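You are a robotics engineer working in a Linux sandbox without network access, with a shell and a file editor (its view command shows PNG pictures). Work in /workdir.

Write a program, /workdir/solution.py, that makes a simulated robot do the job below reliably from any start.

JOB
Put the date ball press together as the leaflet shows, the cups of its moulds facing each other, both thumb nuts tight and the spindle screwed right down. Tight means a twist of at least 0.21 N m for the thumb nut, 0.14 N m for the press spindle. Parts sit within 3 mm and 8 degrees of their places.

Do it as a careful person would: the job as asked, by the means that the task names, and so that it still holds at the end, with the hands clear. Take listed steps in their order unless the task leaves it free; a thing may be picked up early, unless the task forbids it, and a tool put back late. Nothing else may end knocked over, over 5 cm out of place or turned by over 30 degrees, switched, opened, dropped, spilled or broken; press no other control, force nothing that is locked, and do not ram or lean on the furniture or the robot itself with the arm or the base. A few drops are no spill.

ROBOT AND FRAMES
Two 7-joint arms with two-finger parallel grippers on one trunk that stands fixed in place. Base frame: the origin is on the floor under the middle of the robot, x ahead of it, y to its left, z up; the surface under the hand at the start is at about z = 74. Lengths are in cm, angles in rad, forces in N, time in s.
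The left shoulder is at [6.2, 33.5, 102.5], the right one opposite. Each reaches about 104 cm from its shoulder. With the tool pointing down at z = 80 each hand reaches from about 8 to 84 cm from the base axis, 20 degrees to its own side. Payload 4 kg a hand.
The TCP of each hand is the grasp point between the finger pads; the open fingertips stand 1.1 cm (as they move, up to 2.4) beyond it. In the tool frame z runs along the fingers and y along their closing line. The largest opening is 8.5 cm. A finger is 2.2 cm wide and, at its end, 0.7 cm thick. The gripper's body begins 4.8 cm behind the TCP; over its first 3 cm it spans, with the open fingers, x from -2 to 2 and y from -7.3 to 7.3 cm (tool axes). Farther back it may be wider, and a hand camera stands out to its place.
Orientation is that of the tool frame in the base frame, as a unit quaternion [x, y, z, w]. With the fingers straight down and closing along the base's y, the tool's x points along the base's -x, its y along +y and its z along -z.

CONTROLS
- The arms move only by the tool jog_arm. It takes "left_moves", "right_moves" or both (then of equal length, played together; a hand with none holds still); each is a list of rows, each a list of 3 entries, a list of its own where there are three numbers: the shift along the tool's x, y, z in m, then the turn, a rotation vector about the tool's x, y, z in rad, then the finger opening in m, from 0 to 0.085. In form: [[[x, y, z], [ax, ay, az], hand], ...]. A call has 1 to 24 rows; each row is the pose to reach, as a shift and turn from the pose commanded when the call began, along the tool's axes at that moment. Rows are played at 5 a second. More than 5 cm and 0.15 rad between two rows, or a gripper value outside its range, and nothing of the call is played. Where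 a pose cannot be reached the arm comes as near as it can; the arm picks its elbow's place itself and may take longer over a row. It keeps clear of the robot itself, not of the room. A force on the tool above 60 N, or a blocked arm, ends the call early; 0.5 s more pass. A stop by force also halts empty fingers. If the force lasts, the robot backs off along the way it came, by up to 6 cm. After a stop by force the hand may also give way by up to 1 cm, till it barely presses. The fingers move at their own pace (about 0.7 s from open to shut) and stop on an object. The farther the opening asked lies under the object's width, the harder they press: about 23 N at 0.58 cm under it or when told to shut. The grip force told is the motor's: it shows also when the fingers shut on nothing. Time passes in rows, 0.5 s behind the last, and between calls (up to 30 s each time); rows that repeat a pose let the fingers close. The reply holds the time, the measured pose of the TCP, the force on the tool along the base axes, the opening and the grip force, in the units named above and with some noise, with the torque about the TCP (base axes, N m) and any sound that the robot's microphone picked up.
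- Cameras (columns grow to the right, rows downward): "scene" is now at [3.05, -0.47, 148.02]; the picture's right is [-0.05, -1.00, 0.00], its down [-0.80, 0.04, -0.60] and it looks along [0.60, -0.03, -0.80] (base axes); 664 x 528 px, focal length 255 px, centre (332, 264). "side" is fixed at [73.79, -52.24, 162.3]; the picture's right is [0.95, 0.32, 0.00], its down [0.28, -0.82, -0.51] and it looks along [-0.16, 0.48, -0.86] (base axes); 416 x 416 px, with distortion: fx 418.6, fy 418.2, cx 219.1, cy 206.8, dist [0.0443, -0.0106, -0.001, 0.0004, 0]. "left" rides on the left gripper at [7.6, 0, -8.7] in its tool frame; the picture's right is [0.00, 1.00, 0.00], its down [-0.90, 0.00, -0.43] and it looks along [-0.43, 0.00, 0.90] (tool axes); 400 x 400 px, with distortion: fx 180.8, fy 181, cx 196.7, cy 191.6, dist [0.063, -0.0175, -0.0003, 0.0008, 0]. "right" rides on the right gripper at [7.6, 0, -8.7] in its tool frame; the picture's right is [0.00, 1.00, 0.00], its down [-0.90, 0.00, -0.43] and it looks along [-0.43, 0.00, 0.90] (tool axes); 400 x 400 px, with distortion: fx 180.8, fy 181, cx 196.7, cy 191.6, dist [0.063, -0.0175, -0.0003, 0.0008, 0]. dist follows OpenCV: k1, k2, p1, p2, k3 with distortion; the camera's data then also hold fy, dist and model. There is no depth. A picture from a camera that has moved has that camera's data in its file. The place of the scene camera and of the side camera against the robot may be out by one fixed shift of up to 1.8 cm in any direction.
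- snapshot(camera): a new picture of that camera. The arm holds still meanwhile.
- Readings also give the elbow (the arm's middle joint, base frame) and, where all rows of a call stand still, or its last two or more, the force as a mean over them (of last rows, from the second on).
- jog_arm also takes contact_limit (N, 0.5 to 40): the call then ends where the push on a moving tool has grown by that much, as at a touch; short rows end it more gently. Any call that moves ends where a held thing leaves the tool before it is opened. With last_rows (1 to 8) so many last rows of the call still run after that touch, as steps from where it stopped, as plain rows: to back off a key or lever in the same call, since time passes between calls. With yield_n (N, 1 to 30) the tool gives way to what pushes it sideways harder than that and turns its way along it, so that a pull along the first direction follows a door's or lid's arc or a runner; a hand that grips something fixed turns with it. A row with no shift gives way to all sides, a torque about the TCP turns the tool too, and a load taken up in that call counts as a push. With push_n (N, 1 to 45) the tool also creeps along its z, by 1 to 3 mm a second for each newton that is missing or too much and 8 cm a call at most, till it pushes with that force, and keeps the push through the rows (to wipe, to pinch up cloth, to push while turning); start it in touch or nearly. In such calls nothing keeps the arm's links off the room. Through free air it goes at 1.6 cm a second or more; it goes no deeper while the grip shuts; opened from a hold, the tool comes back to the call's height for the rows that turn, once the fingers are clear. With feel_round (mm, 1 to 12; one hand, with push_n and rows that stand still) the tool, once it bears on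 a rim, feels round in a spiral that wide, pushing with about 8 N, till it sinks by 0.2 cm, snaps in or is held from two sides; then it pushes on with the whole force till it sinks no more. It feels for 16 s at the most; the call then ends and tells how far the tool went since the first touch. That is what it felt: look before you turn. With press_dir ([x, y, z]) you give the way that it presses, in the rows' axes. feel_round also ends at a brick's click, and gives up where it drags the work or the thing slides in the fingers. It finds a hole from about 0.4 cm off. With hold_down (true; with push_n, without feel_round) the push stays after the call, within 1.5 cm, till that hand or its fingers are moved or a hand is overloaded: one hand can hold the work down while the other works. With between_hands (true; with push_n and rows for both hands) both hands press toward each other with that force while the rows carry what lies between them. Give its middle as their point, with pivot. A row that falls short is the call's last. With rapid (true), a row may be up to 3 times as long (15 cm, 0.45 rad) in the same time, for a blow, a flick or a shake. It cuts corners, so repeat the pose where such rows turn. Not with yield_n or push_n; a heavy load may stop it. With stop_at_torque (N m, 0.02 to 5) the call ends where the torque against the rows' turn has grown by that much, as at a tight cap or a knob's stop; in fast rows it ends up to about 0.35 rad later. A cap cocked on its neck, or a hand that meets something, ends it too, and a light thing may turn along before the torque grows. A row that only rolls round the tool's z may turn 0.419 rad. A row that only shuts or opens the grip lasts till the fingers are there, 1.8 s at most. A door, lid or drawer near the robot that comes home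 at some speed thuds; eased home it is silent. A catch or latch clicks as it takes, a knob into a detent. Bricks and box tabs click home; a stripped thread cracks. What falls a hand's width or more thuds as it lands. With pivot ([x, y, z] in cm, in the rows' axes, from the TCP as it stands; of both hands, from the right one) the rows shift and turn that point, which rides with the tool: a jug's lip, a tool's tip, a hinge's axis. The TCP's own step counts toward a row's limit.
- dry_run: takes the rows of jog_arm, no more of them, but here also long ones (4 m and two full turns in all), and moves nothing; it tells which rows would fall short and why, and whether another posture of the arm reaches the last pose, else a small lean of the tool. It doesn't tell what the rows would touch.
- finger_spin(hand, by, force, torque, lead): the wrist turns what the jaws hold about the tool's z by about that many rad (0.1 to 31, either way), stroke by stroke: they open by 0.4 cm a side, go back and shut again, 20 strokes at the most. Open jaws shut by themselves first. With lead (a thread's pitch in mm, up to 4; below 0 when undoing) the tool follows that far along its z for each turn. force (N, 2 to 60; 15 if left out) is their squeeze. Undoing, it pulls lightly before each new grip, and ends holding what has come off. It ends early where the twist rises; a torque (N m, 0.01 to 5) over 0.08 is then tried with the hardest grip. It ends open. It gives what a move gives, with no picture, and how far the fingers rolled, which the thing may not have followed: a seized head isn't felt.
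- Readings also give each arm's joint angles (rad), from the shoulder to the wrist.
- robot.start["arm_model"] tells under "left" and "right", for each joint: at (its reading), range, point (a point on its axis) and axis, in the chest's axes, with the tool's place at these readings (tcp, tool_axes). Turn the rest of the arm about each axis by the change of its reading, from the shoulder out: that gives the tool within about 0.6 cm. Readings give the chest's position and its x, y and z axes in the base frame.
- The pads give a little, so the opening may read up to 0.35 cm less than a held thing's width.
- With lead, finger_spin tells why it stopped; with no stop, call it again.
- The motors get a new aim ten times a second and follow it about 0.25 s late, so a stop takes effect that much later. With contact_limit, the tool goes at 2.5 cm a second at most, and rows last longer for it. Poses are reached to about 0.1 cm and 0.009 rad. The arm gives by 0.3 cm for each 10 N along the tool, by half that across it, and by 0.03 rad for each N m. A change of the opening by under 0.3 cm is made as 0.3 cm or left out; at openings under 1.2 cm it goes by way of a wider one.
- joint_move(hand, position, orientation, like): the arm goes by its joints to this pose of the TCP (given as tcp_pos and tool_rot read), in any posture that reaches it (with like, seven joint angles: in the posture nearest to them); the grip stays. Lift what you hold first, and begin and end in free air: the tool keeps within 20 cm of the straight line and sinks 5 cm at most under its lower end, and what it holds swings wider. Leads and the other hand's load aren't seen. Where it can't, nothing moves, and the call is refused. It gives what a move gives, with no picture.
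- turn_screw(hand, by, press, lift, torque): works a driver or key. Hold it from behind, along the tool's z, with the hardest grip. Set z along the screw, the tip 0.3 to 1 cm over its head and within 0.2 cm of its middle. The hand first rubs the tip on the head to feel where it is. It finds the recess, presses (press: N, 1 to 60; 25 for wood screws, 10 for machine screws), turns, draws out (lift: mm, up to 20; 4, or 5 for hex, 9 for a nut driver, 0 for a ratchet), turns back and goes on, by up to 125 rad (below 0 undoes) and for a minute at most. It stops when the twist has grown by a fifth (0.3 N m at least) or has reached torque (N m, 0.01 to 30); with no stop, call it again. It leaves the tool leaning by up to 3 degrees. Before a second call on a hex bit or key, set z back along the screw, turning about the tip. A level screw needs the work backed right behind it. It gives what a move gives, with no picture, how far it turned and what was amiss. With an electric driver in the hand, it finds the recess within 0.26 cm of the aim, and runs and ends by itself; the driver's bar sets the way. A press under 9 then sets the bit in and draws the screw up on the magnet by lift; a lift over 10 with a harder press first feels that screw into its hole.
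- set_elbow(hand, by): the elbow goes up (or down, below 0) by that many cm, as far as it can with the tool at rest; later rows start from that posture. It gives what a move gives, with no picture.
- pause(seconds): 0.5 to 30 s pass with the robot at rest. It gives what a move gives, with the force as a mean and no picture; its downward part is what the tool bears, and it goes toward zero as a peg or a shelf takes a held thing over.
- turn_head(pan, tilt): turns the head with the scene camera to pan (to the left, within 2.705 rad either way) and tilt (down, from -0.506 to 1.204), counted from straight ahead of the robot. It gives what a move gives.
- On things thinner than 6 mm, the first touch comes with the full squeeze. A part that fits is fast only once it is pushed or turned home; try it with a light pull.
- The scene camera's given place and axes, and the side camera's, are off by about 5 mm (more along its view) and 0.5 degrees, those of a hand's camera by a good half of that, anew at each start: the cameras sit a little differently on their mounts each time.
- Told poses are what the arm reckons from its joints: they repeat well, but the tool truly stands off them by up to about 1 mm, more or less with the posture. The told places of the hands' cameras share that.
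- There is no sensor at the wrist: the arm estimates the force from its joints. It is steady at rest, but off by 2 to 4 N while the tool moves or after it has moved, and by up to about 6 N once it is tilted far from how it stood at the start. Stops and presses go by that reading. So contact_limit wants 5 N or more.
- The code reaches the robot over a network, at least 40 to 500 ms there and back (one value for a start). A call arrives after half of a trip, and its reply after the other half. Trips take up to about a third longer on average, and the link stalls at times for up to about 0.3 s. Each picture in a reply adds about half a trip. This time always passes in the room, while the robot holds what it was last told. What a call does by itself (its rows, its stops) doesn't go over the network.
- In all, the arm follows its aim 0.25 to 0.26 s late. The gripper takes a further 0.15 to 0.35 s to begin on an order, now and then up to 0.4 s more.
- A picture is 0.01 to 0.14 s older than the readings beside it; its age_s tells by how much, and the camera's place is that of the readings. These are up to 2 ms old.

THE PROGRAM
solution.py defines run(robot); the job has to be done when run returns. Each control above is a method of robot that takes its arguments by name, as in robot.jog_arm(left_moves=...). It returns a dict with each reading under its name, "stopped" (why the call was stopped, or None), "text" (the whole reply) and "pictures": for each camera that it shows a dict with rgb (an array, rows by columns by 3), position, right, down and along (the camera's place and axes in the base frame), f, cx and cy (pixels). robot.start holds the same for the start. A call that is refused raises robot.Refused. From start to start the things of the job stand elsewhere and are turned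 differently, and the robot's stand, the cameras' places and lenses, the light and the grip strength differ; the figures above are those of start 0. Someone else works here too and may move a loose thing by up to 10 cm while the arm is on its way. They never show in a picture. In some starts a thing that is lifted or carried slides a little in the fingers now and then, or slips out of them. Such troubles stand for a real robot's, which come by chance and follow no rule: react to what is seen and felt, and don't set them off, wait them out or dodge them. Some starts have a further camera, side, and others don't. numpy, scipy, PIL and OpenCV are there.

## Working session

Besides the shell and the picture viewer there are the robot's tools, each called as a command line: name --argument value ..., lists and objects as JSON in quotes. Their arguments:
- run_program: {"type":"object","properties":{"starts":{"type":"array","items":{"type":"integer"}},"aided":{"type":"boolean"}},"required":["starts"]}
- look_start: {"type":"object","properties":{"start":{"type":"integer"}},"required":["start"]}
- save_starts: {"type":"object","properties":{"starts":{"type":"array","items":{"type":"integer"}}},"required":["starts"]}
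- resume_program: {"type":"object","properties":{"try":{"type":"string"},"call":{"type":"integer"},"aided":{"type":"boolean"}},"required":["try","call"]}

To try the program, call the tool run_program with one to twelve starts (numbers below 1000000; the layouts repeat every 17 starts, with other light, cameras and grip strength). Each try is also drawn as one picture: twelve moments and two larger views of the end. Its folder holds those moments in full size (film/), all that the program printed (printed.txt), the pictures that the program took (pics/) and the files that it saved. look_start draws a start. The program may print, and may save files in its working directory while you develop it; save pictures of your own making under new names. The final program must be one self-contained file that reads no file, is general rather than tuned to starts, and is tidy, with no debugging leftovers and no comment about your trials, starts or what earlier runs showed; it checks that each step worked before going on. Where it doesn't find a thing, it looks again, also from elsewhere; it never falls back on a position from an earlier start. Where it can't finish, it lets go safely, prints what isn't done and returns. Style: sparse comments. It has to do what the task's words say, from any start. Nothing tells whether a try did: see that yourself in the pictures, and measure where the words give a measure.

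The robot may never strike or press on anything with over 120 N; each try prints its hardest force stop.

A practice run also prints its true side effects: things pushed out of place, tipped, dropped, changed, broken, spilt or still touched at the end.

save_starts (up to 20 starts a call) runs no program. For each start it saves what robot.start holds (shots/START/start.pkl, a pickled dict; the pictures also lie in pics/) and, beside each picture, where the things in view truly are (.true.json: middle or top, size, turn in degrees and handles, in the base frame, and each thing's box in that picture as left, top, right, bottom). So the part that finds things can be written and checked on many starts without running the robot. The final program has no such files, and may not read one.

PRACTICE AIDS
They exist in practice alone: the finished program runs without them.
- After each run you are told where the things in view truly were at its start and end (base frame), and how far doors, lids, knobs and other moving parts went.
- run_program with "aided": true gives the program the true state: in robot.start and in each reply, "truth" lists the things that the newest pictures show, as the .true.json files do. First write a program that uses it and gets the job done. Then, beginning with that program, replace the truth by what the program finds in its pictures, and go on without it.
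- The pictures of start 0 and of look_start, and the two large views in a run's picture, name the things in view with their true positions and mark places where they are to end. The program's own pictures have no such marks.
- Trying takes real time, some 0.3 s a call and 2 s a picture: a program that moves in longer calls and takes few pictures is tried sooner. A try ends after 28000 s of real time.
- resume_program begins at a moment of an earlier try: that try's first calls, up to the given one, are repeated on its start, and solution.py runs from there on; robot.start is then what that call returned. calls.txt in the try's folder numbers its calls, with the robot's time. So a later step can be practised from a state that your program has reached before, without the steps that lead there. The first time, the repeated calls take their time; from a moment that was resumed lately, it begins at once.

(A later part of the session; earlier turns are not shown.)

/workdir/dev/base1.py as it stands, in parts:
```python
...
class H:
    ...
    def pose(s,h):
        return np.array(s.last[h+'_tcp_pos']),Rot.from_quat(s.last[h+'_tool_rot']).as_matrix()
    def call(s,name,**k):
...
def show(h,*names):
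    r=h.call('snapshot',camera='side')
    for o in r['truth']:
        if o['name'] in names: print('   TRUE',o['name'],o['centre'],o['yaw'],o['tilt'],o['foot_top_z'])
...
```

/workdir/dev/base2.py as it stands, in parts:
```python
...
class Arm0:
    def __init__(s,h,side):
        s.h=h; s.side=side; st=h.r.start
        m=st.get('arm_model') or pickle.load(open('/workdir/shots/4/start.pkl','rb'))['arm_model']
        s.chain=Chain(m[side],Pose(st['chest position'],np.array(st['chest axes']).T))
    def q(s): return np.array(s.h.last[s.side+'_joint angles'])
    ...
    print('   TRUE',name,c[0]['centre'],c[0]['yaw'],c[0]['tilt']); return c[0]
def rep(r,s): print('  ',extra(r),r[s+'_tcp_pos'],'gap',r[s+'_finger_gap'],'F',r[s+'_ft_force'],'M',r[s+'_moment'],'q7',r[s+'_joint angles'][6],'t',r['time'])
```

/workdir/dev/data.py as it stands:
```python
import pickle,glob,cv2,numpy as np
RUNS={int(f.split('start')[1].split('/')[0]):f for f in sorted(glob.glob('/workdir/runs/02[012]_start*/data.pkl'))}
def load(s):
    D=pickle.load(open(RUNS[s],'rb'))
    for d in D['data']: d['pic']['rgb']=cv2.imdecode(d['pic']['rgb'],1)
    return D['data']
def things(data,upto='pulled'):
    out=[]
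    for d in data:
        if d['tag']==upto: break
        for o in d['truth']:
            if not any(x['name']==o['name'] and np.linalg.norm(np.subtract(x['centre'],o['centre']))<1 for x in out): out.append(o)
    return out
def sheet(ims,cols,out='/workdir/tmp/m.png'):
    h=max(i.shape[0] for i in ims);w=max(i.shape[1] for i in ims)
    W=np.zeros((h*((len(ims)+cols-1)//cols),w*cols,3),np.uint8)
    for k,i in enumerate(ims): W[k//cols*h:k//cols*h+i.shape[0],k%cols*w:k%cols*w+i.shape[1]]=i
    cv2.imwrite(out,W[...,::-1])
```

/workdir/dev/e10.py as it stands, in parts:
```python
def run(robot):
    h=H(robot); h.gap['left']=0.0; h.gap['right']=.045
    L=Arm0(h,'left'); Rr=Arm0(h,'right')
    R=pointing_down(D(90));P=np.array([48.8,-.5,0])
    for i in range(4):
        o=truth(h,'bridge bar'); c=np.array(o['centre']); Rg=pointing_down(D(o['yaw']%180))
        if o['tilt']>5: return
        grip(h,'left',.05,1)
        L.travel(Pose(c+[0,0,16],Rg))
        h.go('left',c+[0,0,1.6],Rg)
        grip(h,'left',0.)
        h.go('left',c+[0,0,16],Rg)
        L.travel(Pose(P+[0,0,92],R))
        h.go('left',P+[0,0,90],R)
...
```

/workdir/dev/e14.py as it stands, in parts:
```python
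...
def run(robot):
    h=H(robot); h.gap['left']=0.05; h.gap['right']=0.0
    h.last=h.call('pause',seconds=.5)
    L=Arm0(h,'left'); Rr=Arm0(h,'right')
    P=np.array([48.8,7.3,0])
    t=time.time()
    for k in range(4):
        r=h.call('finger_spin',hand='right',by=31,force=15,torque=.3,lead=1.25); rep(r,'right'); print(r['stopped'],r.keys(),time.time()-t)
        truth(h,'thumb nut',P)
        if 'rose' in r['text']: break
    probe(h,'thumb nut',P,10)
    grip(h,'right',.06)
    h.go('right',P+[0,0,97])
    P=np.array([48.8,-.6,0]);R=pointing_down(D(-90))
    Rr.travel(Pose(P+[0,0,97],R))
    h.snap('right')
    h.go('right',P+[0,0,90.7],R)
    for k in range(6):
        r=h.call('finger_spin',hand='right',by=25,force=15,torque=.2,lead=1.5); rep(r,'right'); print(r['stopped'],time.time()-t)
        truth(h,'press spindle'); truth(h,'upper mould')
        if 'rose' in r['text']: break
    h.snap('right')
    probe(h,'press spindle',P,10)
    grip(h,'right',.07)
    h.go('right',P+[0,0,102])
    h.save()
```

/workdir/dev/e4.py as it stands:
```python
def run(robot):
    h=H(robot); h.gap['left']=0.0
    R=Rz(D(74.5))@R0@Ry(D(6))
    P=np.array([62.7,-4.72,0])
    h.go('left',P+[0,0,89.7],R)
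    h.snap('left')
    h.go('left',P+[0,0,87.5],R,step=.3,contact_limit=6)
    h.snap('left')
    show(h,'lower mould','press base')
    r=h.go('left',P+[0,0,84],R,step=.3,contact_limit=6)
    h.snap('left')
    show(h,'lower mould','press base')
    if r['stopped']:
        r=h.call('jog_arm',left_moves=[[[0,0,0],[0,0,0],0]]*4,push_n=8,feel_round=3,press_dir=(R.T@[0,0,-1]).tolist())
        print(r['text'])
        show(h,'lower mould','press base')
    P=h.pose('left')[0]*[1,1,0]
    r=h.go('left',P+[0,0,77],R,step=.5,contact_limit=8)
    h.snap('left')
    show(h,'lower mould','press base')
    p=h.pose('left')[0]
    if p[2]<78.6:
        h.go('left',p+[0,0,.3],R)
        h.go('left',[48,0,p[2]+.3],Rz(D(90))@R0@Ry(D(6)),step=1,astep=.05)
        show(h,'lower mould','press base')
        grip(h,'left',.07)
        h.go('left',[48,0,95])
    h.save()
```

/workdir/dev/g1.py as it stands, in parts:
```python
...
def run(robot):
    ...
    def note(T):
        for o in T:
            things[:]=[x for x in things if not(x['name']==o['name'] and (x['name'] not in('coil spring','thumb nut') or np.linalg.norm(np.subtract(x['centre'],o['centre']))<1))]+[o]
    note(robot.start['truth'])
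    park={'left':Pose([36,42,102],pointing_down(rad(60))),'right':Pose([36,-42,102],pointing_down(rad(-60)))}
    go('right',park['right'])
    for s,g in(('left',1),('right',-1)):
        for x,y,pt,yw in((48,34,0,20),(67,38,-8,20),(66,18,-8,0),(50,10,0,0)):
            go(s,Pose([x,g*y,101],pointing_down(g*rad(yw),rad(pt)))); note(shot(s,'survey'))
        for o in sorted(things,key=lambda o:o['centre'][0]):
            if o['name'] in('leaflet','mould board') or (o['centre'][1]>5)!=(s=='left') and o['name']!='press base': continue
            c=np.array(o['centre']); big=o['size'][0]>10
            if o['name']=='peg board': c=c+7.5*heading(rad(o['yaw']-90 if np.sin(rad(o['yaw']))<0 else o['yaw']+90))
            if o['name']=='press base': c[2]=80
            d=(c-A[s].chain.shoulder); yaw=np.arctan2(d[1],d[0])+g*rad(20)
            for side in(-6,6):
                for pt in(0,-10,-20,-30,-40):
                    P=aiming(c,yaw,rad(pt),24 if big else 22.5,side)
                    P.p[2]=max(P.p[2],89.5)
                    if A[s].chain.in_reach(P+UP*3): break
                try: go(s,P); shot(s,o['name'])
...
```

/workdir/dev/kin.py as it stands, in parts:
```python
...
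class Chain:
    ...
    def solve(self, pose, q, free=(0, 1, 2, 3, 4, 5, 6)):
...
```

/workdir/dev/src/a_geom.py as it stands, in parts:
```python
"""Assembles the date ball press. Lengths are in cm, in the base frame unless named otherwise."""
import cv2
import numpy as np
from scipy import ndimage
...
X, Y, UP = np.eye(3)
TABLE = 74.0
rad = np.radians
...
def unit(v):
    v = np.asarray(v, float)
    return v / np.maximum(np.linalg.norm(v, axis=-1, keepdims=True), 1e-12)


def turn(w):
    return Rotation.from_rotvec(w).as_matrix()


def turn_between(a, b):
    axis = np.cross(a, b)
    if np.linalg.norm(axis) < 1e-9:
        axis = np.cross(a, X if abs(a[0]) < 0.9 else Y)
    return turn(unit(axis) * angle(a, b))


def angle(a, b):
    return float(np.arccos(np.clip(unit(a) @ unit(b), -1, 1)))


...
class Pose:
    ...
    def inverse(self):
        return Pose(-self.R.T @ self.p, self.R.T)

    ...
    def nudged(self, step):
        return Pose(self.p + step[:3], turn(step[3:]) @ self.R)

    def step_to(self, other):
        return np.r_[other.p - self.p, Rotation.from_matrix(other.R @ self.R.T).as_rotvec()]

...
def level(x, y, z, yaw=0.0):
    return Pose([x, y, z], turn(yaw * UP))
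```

View /workdir/tmp/m.png

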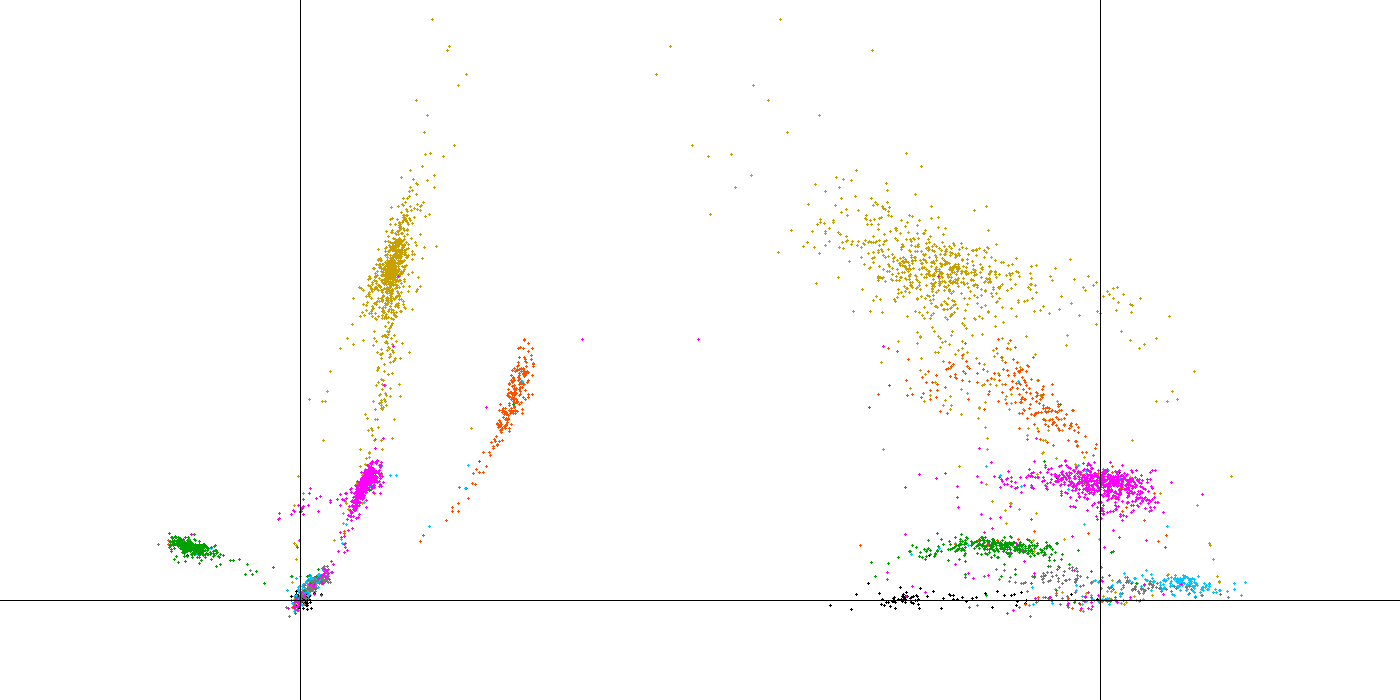

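```bash
cd /workdir && python3 - <<'EOF'
s=open('dev/src/a_geom.py').read()
s=s.replace('import cv2\n','from functools import cached_property, lru_cache\n\nimport cv2\n')
s=s.replace('''def angle(a, b):''','''def ramp(value, zero, one):
    return np.clip((value - zero) / (one - zero), 0, 1)


def steps(first, last, spacing):
    """The middles of equal pieces of an interval."""
    n = max(1, round(abs(last - first) / spacing))
    return first + (np.arange(n) + 0.5) * (last - first) / n


def grid(*ranges):
    return np.stack(np.meshgrid(*ranges, indexing="ij"), -1).reshape(-1, len(ranges)).astype(float)


def angle(a, b):''')
open('dev/src/a_geom.py','w').write(s)
EOF
cat > dev/src/b_shapes.py <<'EOF'


# ---------------------------------------------------------------- shapes

# A solid is a row: middle (3), axes (9), half sizes (3), and 1 for a cylinder about its z or 0 for a box.
def solid(middle, size, is_round=False, R=np.eye(3)):
    return np.r_[middle, np.ravel(R), np.asarray(size) / 2, is_round][None]


def moved(solids, pose):
    axes = (pose.R @ solids[:, 3:12].reshape(-1, 3, 3)).reshape(-1, 9)
    return np.c_[pose(solids[:, :3]), axes, solids[:, 12:]]


def grown(solids, by):
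    return solids + np.r_[np.zeros(12), by, by, by, 0]


def within(points, solids):
    """The points in the frame of each solid: solids by points by 3."""
    return (points[None] - solids[:, None, :3]) @ solids[:, 3:12].reshape(-1, 3, 3)


def distances(points, solids):
    """Signed distance from each point to the nearest solid."""
    local, is_round = within(points, solids), solids[:, 15] > 0
    out = np.abs(local) - solids[:, None, 12:15]
    out[is_round, :, 0] = np.hypot(local[is_round, :, 0], local[is_round, :, 1]) - solids[is_round, 12:13]
    out[is_round, :, 1] = -1e3
    return (np.linalg.norm(np.maximum(out, 0), axis=2) + np.minimum(out.max(2), 0)).min(0, initial=1e3)


def hidden(points, eye, solids):
    """Which points lie behind a solid, seen from the eye."""
    start, half, is_round = within(eye[None], solids), solids[:, None, 12:15], solids[:, 15] > 0
    ray = within(points, solids) - start + 1e-9
    near, far = (-np.sign(ray) * half - start) / ray, (np.sign(ray) * half - start) / ray
    near, far = near.max(2), far.min(2)
    s, d = start[is_round, :, :2], ray[is_round, :, :2]
    a, b = (d * d).sum(2), (s * d).sum(2)
    root = np.sqrt(np.maximum(b * b - a * ((s * s).sum(2) - half[is_round, :, 0] ** 2), 0))
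    near[is_round] = np.maximum(near[is_round], (-b - root) / a)
    far[is_round] = np.minimum(far[is_round], (-b + root) / a)
    return (np.maximum(near, 0) < np.minimum(far, 1)).any(0)


COLOURS = GREY, BRASS, ORANGE, GREEN, WOOD, BLACK, SPECK = range(7)


class Shape:
    """Solids, edge points (place, tangent, outward, radius of a rounded edge, weight) and coloured skin points."""

    def __init__(self, spacing=0.5):
        self.spacing = spacing
        self.solids, self.cores = np.zeros((0, 16)), np.zeros((0, 16))
        self.edges, self.skin = np.zeros((0, 11)), np.zeros((0, 4))

    def _edge(self, points, tangents, weight, outward=(0, 0, 0), radius=0.0):
        rows = np.zeros((len(points), 11))
        rows[:, :3], rows[:, 3:6], rows[:, 6:] = points, unit(tangents), [*outward, radius, weight]
        self.edges = np.vstack([self.edges, rows])

    def _body(self, body, skin, colour, shrink=0.06):
        self.solids, self.cores = np.vstack([self.solids, body]), np.vstack([self.cores, grown(body, -shrink)])
        if colour is not None:
            self.skin = np.vstack([self.skin, np.c_[skin, np.full(len(skin), colour)]])
        return self

    def line(self, a, b, weight=1.0, outward=(0, 0, 0), radius=0.0):
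        a, b = np.array(a, float), np.array(b, float)
        along = steps(0, 1, self.spacing / np.linalg.norm(b - a))
        for r in {radius, -radius}:
            self._edge(a + along[:, None] * (b - a), b - a, weight, outward, r)
        return self

    def ring(self, x, z, diameter, weight=1.0, y=0.0, lobes=0.0):
        t = steps(0, 2 * np.pi, min(2 * min(self.spacing, 0.5) / diameter, 0.4))
        r = diameter / 2 + lobes * (np.cos(6 * t) - 1)
        points = np.c_[x + r * np.cos(t), y + r * np.sin(t), np.full(len(t), z)]
        self._edge(points, np.roll(points, -1, 0) - np.roll(points, 1, 0), weight)
        return self

    def box(self, length, width, low, high, colour, rounding=0.0, under=0.3):
        middle, size, skin = np.array([0, 0, (low + high) / 2]), np.array([length, width, high - low]), []
        for k, axis in enumerate(np.eye(3)):
            for corner in grid(*[[0] if i == k else [-1, 1] for i in range(3)]):
                ends = [middle + (corner + end * axis) * (size / 2 - rounding) for end in (-1, 1)]
                self.line(*ends, 1.0 if corner[2] > 0 else under, unit(corner) * (rounding > 0), rounding)
            skin.append(middle + grid(*[[-s / 2, s / 2] if i == k else steps(-s / 2, s / 2, 2.5 * self.spacing)
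                                        for i, s in enumerate(size)]))
        return self._body(solid(middle, size), np.vstack(skin), colour, 0.06 + rounding / 3)

    def cylinder(self, x, low, high, diameter, colour, top=1.0, side=1.0, bottom=1.0, y=0.0, lobes=0.0):
        r = diameter / 2 - lobes
        self.ring(x, high, diameter, top, y, lobes).ring(x, low, diameter, bottom, y, lobes)
        self.line([x, y, low], [x, y, high], side, radius=r)
        t, z = grid(steps(0, 2 * np.pi, 0.8), np.r_[low, steps(low, high, 1.2), high]).T
        reach = np.where((z == low) | (z == high), 0.68 * r, r - lobes)
        body = solid([x, y, (low + high) / 2], [2 * r, 2 * r, high - low], True)
        return self._body(body, np.c_[x + reach * np.cos(t), y + reach * np.sin(t), z], colour, 0.06 + lobes)

    def add(self, other, pose):
        e = other.edges
        edges = np.c_[pose(e[:, :3]), e[:, 3:6] @ pose.R.T, e[:, 6:9] @ pose.R.T, e[:, 9:]]
        self.edges = np.vstack([self.edges, edges])
        self.skin = np.vstack([self.skin, np.c_[pose(other.skin[:, :3]), other.skin[:, 3]]])
        self.solids = np.vstack([self.solids, moved(other.solids, pose)])
        self.cores = np.vstack([self.cores, moved(other.cores, pose)])
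        return self

    def depth(self, R):
        """How far the shape reaches below its origin when turned by R."""
        return float(-(self.edges[:, :3] @ R[2]).min())


POST, STUD_TOP, SHOULDER, PLATE = 7.8, 12.3, 9.8, 1.8


def base_shape():
    shape = Shape(0.7).box(22, 10, 0, PLATE, GREEN, rounding=0.3, under=1.0)
    for x in (-POST, POST):
        shape.cylinder(x, PLATE, SHOULDER, 1.2, None, top=0.3, side=0.2, bottom=0.0)
        shape.cylinder(x, SHOULDER, STUD_TOP, 0.8, None, top=0.6, side=0.6, bottom=0.0)
    return shape


def plate_shape(width, thickness, hole, colour, cups=0):
    """A mould or the bar; cups is the side (1 top, -1 underside) that has them."""
    shape = Shape(0.7).box(18.8, width, -thickness / 2, thickness / 2, colour)
    for x, side in grid([-POST, POST], [-1, 1]):
        shape.ring(x, side * thickness / 2, hole)
    for x in (-4, 0, 4) if cups else ():
        shape.ring(x, cups * thickness / 2, 3.4)
    return shape


def spring_shape():
    shape = Shape(0.35).cylinder(0, -1.2, 1.2, 1.8, SPECK, side=0.7)
    for z in (-0.65, -0.22, 0.22, 0.65):
        shape.ring(0, z, 1.8, 0.4)
    return shape.ring(0, 1.2, 1.3).ring(0, -1.2, 1.3)


def nut_shape():
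    shape = Shape(0.35).cylinder(0, -0.5, 0.5, 2.8, BRASS, side=0.7, bottom=0.7)
    return shape.cylinder(0, -1.0, -0.5, 1.6, BRASS, top=0.2).ring(0, 0.5, 0.85, 0.7).ring(0, -1.0, 0.85, 0.7)


def spindle_shape():
    shape = Shape(0.45).cylinder(0, -0.7, 0.7, 4.6, BLACK, top=0.8, side=0.5, bottom=0.8, lobes=0.16)
    shape.cylinder(0, -1.3, -0.7, 1.9, BLACK, top=0.0, side=0.5, bottom=0.5)
    return shape.cylinder(0, -5.9, -1.3, 1.0, GREY, top=0.0, side=1.5)


def peg_board_shape():
    shape = Shape(1.2).box(25, 17, 0, 1, WOOD).add(HOLDER, level(-7.5, 0, 0))
    for y in (-4, 4):
        shape.cylinder(9, 1, 2.2, 0.9, None, top=0.3, side=0.0, bottom=0.0, y=y)
    return shape


def leaflet_shape():
    sheet = Shape(1.5).box(28.2, 42, -0.4, 0, GREY, under=0.0)
    return Shape().add(sheet, Pose([4.82, 0, 13.25], turn(-rad(70) * Y)))


HOLDER = Shape(0.35).cylinder(0, 1, 3.2, 3.1, WOOD, top=0.7, side=0.3, bottom=0.2).ring(0, 3.2, 1.2, 2.0)
SHAPES = {
    "leaflet": leaflet_shape(),
    "mould board": Shape(1.2).box(25, 22, 0, 1, WOOD),
    "peg board": peg_board_shape(),
    "base": base_shape(),
    "lower mould": plate_shape(5, 2.2, 1.33, GREY, cups=1),
    "upper mould": plate_shape(5, 2.2, 1.33, ORANGE, cups=-1).cylinder(0, 1.1, 1.4, 2.4, GREY, side=0, bottom=0),
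    "bar": plate_shape(3, 1.2, 0.9, GREY).cylinder(0, 0.6, 1.6, 2.4, BRASS, side=0.5, bottom=0.3).ring(0, 1.6, 1.15, 0.5),
    "spindle": spindle_shape(),
    "nut": nut_shape(),
    "spring": spring_shape(),
}


def tip_length(gap):
    return -3.25 + np.sqrt(5.7 ** 2 - (gap / 2 - 0.52) ** 2)


@lru_cache(maxsize=64)
def hand_solids(gap):
    """Fingers, palm, camera and wrist in the tool frame."""
    inner, tip = gap / 2, tip_length(gap)
    rows = []
    for side in (-1, 1):
        for depth, y0, y1, z0, z1 in ((2.2, inner, inner + 0.75, tip - 0.8, tip),
                                      (2.2, inner, inner + 1.3, tip - 3.8, tip - 0.8),
                                      (2.8, inner + 0.3, inner + 2.2, tip - 5.0, tip - 3.0),
                                      (2.8, inner + 1.0, inner + 3.0, tip - 9.0, tip - 3.7)):
            rows.append(solid([0, side * (y0 + y1) / 2, (z0 + z1) / 2], [depth, y1 - y0, z1 - z0]))
        a, b = np.array([0, side * 1.3, -7.0]), np.array([0, side * (inner + 0.7), tip - 3.9])
        rows.append(solid((a + b) / 2, [3.9, 1.3, np.linalg.norm(b - a) + 1.0], R=turn_between(UP, b - a)))
    rows += [solid([0, 0, -7.3], [4, 8.6, 5]),
             solid([0, 0, -12.5], [7.6, 7.6, 9], True),
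             solid([-4.5, 0, -10.15], [2.2, 3.5, 4.5]),
             solid([3, 0, -15], [9, 9, 4]),
             solid([0, 0, -27], [9.4, 9.4, 20], True),
             solid([7.97, 0, -9.9], [2.3, 2.3, 3.1], R=turn(-0.46 * Y))]
    return np.vstack(rows)


def corners(solids):
    box = grid([-1, 0, 1], [-1, 0, 1], [-1, 1])
    disc = np.c_[unit(box[:, :2]), box[:, 2]]
    local = np.where(solids[:, 15, None, None] > 0, disc, box) * solids[:, None, 12:15]
    return (local @ solids[:, 3:12].reshape(-1, 3, 3).transpose(0, 2, 1) + solids[:, None, :3]).reshape(-1, 3)
EOF
cat > dev/src/c_vision.py <<'EOF'


# ---------------------------------------------------------------- vision

class Camera:
    """A hand camera; its mount is the correction to the told pose."""

    def __init__(self):
        self.mount = Pose()


class View:
    """One picture of a hand camera, with the pose of the hand that took it."""

    def __init__(self, picture, camera, tool, gap):
        self.rgb, self.camera, self.tool = np.asarray(picture["rgb"], np.uint8), camera, tool
        axes = np.array([picture["right"], picture["down"], picture["along"]], float).T
        self.told = Pose(picture["position"], Rotation.from_matrix(axes).as_matrix())
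        self.focal = np.array([picture["f"], picture.get("fy", picture["f"])], float)
        self.centre = np.array([picture["cx"], picture["cy"]], float)
        self.distortion = np.array(picture.get("dist", np.zeros(5)), float)
        self.size = np.array(self.rgb.shape[1::-1])
        self.hand = moved(grown(hand_solids(round(gap, 1))[:12], 0.15), tool)

    @property
    def eye(self):
        return self.told @ self.camera.mount

    def project(self, points):
        local = self.eye.inverse(points)
        depth = np.maximum(local[..., 2], 0.55 * np.hypot(local[..., 0], local[..., 1]) + 1e-6)
        x, y = local[..., 0] / depth, local[..., 1] / depth
        k1, k2, p1, p2, k3 = self.distortion
        r = x * x + y * y
        gain = 1 + r * (k1 + r * (k2 + r * k3))
        bent = [x * gain + 2 * p1 * x * y + p2 * (r + 2 * x * x), y * gain + p1 * (r + 2 * y * y) + 2 * p2 * x * y]
        return np.stack(bent, -1) * self.focal + self.centre

    def slopes(self, points):
        """Pixels per cm of motion: points by 2 by 3."""
        return (self.project(points[:, None] + 0.01 * np.eye(3)) - self.project(points)[:, None]).transpose(0, 2, 1) * 100

    def scale(self, point):
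        return self.focal[0] / max(self.eye.inverse(point)[2], 5.0)

    def shows(self, points, cover):
        uv = self.project(points)
        seen = ((uv > 4) & (uv < self.size - 5)).all(1)
        seen[seen] = ~hidden(points[seen], self.eye.p, np.vstack([cover, self.hand]))
        return seen

    @cached_property
    def smooth(self):
        return cv2.GaussianBlur(self.rgb.astype(np.float32), (0, 0), 0.7)

    @cached_property
    def tones(self):
        """Log brightness and two log colour ratios, all against the grey of the table."""
        red, green, blue = np.log(self.smooth + 4).transpose(2, 0, 1)
        tones = np.dstack([(red + green + blue) / 3, red - green, green - blue])
        grey = (np.hypot(tones[..., 1], tones[..., 2]) < 0.25) & (tones[..., 0] > 4.1)
        return tones - (np.median(tones[grey], axis=0) if grey.mean() > 0.05 else np.float32([4.9, 0, 0]))

    @cached_property
    def colours(self):
        light, red, yellow = self.tones.transpose(2, 0, 1)
        grey = ramp(np.hypot(red, yellow), 0.36, 0.2)
        coded = np.clip(self.tones * 60 + 128, 0, 255).astype(np.uint8)
        window = int(4.5 * self.focal[0] / (self.eye.p[2] - TABLE)) | 1
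        odd = np.linalg.norm((coded - cv2.medianBlur(coded, window).astype(np.float32)) * [1, 2, 2], axis=2) / 60
        maps = [grey,
                ramp(yellow - red, 0.28, 0.5) * ramp(red, -0.1, 0.05),
                ramp(red, 0.32, 0.48) * ramp(yellow - red, 0.45, 0.25),
                ramp(red, -0.06, -0.18),
                ramp(np.abs(red - 0.23), 0.16, 0.08) * ramp(np.abs(yellow - 0.42), 0.27, 0.15),
                grey * ramp(light, -0.25, -0.65),
                ramp(np.hypot(red, yellow), 0.45, 0.33) * ramp(cv2.GaussianBlur(odd, (0, 0), window / 15), 0.03, 0.16)]
        return (np.array(maps) * 255).astype(np.uint8)

    @cached_property
    def edge_field(self):
        return cv2.GaussianBlur(edge_directions(self.tones), (0, 0), 1.2)

    def outline(self, shape, pose, cover):
        """The visible edge points of a shape, their pixels, their normals in the picture and their weights."""
        edges = shape.edges[shape.edges[:, 10] > 0]
        points, tangents, outward = pose(edges[:, :3]), edges[:, 3:6] @ pose.R.T, edges[:, 6:9] @ pose.R.T
        limb = unit(np.cross(tangents, points - self.eye.p)) * np.sign(edges[:, 9:10])
        points = points + limb * np.abs(edges[:, 9:10])
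        keep = (limb * outward).sum(1) >= 0.7 * np.linalg.norm(outward, axis=1)
        keep[keep] = self.shows(points[keep], np.vstack([moved(shape.cores, pose), cover]))
        points, uv = points[keep], self.project(points[keep])
        along = (self.project(points + 0.05 * tangents[keep]) - uv) / 0.05
        weights = edges[keep, 10] * np.minimum(np.linalg.norm(along, axis=1) / self.scale(pose.p), 1)
        return points, uv, unit(along[:, ::-1] * [1, -1]), weights

    def patches(self, shape, pose, cover):
        """The pixels and colours of the visible skin points of a shape."""
        points = pose(shape.skin[:, :3])
        keep = self.shows(points, np.vstack([moved(shape.cores, pose), cover]))
        return self.project(points[keep]), shape.skin[keep, 3].astype(int)

    def seek(self, uv, normals, reach):
        """Offset along each normal to the likeliest edge within reach (pixels), and how clear that edge is."""
        offsets = np.arange(-np.ceil(reach) - 1.5, np.ceil(reach) + 1.6, 0.5)
        across, along = normals[:, None, None], (normals[:, ::-1] * [1, -1])[:, None, None]
        at = uv[:, None, None] + offsets[:, None] * across + np.array([-1.0, 0, 1])[:, None, None] * along
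        strips = sample(self.smooth, at.reshape(len(uv), -1, 2)).reshape(len(uv), 3, -1, 3).mean(1)
        change = strips[:, 2:] - strips[:, :-2]
        change = np.linalg.norm(2 * change - change.mean(2, keepdims=True), axis=2) / np.sqrt(3)
        inner, offsets = change[:, 1:-1], offsets[2:-2]
        contrast = inner / (strips[:, 2:-2].mean(2) + 25)
        peaks = (inner >= change[:, :-2]) & (inner > change[:, 2:])
        best = (peaks * np.sqrt(np.minimum(contrast, 0.15)) * np.exp(-(offsets / reach) ** 2)).argmax(1)
        rows = np.arange(len(uv))
        before, top, after = (change[rows, best + k] for k in range(3))
        fraction = np.clip((before - after) / np.minimum(2 * (before - 2 * top + after), -1e-6), -1, 1)
        return offsets[best] + fraction / 2, peaks[rows, best] * ramp(contrast[rows, best], 0.012, 0.05)

    def pixel_index(self, uv):
        u, v = np.clip(np.rint(uv), 0, self.size - 1).astype(int).transpose(-1, *range(uv.ndim - 1))
        return v, u


def sample(image, uv):
    return cv2.remap(image, uv.astype(np.float32), None, cv2.INTER_LINEAR, borderMode=cv2.BORDER_REPLICATE)


def doubled(normals):
    return np.c_[normals[:, 0] ** 2 - normals[:, 1] ** 2, 2 * normals[:, 0] * normals[:, 1]]


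def edge_directions(tones):
    """Edge direction as a doubled angle, so that both polarities agree; its length saturates with contrast."""
    gx, gy = (cv2.Sobel(tones, cv2.CV_32F, *order) / 8 for order in ((1, 0), (0, 1)))
    field = np.dstack([(gx * gx - gy * gy).sum(2), 2 * (gx * gy).sum(2)])
    strength = np.sqrt((gx * gx + gy * gy).sum(2, keepdims=True))
    return field / (strength ** 2 + 1e-9) * strength / (strength + 0.06)


NOTHING = np.zeros((0, 16))
FREE = np.array([3, 3, 3, 0.6, 0.6, 0.6])
LEVEL = np.array([3, 3, 0.1, 0.002, 0.002, 0.6])


def edge_equations(view, shape, pose, cover, reach):
    """Points, gradients, residuals and weights that pull a shape's outline onto the picture's edges."""
    points, uv, normals, weights = view.outline(shape, pose, cover)
    if not len(points):
        return points, points, weights, weights
    pixels = max(reach * view.scale(pose.p), 1.5)
    offsets, clear = view.seek(uv, normals, pixels)
    gradients = (normals[:, :, None] * view.slopes(points)).sum(1)
    return points, gradients, offsets, weights * clear / (1 + (2.5 * offsets / pixels) ** 2)


def refine(shape, pose, views, cover=NOTHING, spread=FREE, reaches=(0.6, 0.45, 0.3, 0.3, 0.2, 0.2), prior=None):
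    """Fits a shape's edges to the views; spread tells how far the pose may be from the prior."""
    prior = prior or pose
    for reach in reaches:
        H, b = np.diag(spread ** -2.0), pose.step_to(prior) / spread ** 2
        for view in views:
            points, gradients, offsets, weights = edge_equations(view, shape, pose, cover, reach)
            J = np.c_[gradients, np.cross(points - pose.p, gradients)]
            H, b = H + J.T @ (J * weights[:, None]), b + J.T @ (weights * offsets)
        pose = pose.nudged(np.linalg.solve(H, b))
    return pose


def agreement(shape, pose, views, cover=NOTHING):
    """From 0 to 1, how well edges and colours bear a pose out."""
    edges, total, colours = 0.0, 0.0, []
    for view in views:
        _, uv, normals, weights = view.outline(shape, pose, cover)
        if len(uv):
            offsets, clear = view.seek(uv, normals, 2.0)
            aligned = ramp((view.edge_field[view.pixel_index(uv)] * doubled(normals)).sum(1), -0.05, 0.1)
            edges += weights @ (clear * aligned * np.exp(-(offsets / 1.3) ** 2))
            total += weights.sum()
        uv, kinds = view.patches(shape, pose, cover)
        colours += list(view.colours[(kinds, *view.pixel_index(uv))] / 255)
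    return edges / max(total, 12) * float(ramp(np.mean(colours), 0.1, 0.8)) if colours else 0.0


def sweep(shape, pose, shifts, views, cover):
    """The best of many shifts of a pose, with a rough score."""
    edges, colours, total, count = np.zeros(len(shifts)), np.zeros(len(shifts)), 1e-6, 1e-6
    for view in views:
        moves = (view.project(pose.p + shifts) - view.project(pose.p))[:, None]
        _, uv, normals, weights = view.outline(shape, pose, cover)
        edges += (view.edge_field[view.pixel_index(uv + moves)] * doubled(normals)).sum(2) @ weights
        uv, kinds = view.patches(shape, pose, cover)
        colours += view.colours[(kinds, *view.pixel_index(uv + moves))].sum(1) / 255
        total, count = total + weights.sum(), count + len(uv)
    scores = edges / max(total, 12) * colours / count
    return scores.max(), pose + shifts[scores.argmax()]


def settle(shape, guesses, shifts, views, cover=NOTHING, spread=FREE, tried=5):
    """Searches round each guess and refines the most promising; gives (agreement, pose) pairs, best first."""
    rough = sorted((sweep(shape, guess, shifts, views, cover) for guess in guesses), key=lambda r: -r[0])
    poses = [refine(shape, pose, views, cover, spread) for _, pose in rough[:tried]]
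    return sorted(((agreement(shape, pose, views, cover), pose) for pose in poses), key=lambda r: -r[0])


def calibrate(shape, pose, views, cover, spread):
    """Fits the mount of the views' camera together with the pose of the shape that they show."""
    camera, prior = views[0].camera, pose
    spread = np.r_[spread, 0.15, 0.15, 0.15, 0.003, 0.003, 0.003]
    for reach in (0.8, 0.8, 0.6, 0.5, 0.4, 0.3, 0.2, 0.2, 0.15, 0.15):
        H, b = np.diag(spread ** -2.0), np.r_[pose.step_to(prior), camera.mount.step_to(Pose())] / spread ** 2
        for view in views:
            points, gradients, offsets, weights = edge_equations(view, shape, pose, cover, reach)
            J = np.c_[gradients, np.cross(points - pose.p, gradients),
                      -gradients @ view.told.R, -np.cross(points - view.eye.p, gradients) @ view.told.R]
            H, b = H + J.T @ (J * weights[:, None]) / 4, b + J.T @ (weights * offsets) / 4
        step = np.linalg.solve(H, b)
        pose, camera.mount = pose.nudged(step[:6]), camera.mount.nudged(step[6:])
    return pose
EOF
cat > dev/lib.py <<'EOF'
import glob,sys,time
exec(''.join(open(f).read() for f in sorted(glob.glob('/workdir/dev/src/[a-d]_*.py'))))
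from data import *
np.set_printoptions(precision=2,suppress=True,linewidth=160)
KIND={'press base':'base','lower mould':'lower mould','upper mould':'upper mould','bridge bar':'bar','coil spring':'spring','thumb nut':'nut','press spindle':'spindle','peg board':'peg board','mould board':'mould board','leaflet':'leaflet'}
CENTRE={'base':[0,0,6.15],'upper mould':[0,0,.15],'bar':[0,0,.5],'nut':[0,0,-.25],'spindle':[0,0,-2.6],'peg board':[0,0,1.6],'mould board':[0,0,.5],'leaflet':[9.65,0,13.25]}
def centre(kind,pose): return pose(CENTRE.get(kind,[0,0,0]))
def flat_pose(o):
    k=KIND[o['name']]; yaw=rad(o['yaw'])
    if k in('peg board','mould board','leaflet'): yaw=(yaw+np.pi)%np.pi-np.pi/2
    P=level(0,0,0,yaw); P.p=np.array(o['centre'])-P(CENTRE.get(k,[0,0,0])); return P
def views_of(data):
    cams={'left':Camera(),'right':Camera()}
    for d in data:
        s=d['side']; r=d['read']
        d['view']=View(d['pic'],cams[s],Pose(r[s+'_tcp_pos'],Rotation.from_quat(r[s+'_tool_rot']).as_matrix()),r[s+'_finger_gap'])
    return cams
def draw(view,items,cover=NOTHING,at=None,r=60,size=400,text=''):
    if at is None: c=(view.size-1)/2; r=200
    else: c=view.project(np.array(at,float))
    k=size/(2*r); M=np.float32([[k,0,size/2-k*c[0]],[0,k,size/2-k*c[1]]])
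    im=cv2.warpAffine(view.rgb,M,(size,size),flags=cv2.INTER_CUBIC)
    for shape,pose in items:
        _,uv,n,w=view.outline(shape,pose,cover)
        for p,ww in zip(uv,w):
            q=M@np.r_[p,1]; cv2.circle(im,(int(round(q[0])),int(round(q[1]))),1,(255,0,0) if ww>.45 else (0,0,255),-1)
    cv2.putText(im,text,(3,13),0,.45,(255,255,0),1); return im
EOF
cd dev && python3 - <<'EOF'
from lib import *
data=load(36); views_of(data); T=things(data)
items=[(SHAPES[KIND[o['name']]],flat_pose(o)) for o in T]
ims=[]
for i in (0,1,2):
    ims.append(draw(data[i]['view'],items,size=533))
for d in [d for d in data if d['side']=='right'][:2]+[d for d in data if d['tag']=='post']:
    v=d['view']; im=draw(v,items,size=533)
    uv=grid(np.arange(0,400,4),np.arange(0,400,4)); K=np.array([[v.focal[0],0,v.centre[0]],[0,v.focal[1],v.centre[1]],[0,0,1]])
    n=cv2.undistortPoints(uv.reshape(-1,1,2),K,v.distortion).reshape(-1,2); P=v.eye(np.c_[n,np.ones(len(n))]*20)
    for p in uv[hidden(P,v.eye.p,v.hand)]: cv2.circle(im,tuple((p*533/400).astype(int)),1,(0,255,0),-1)
    ims.append(im)
sheet(ims,3)
EOF
```

```text
(no output)
```

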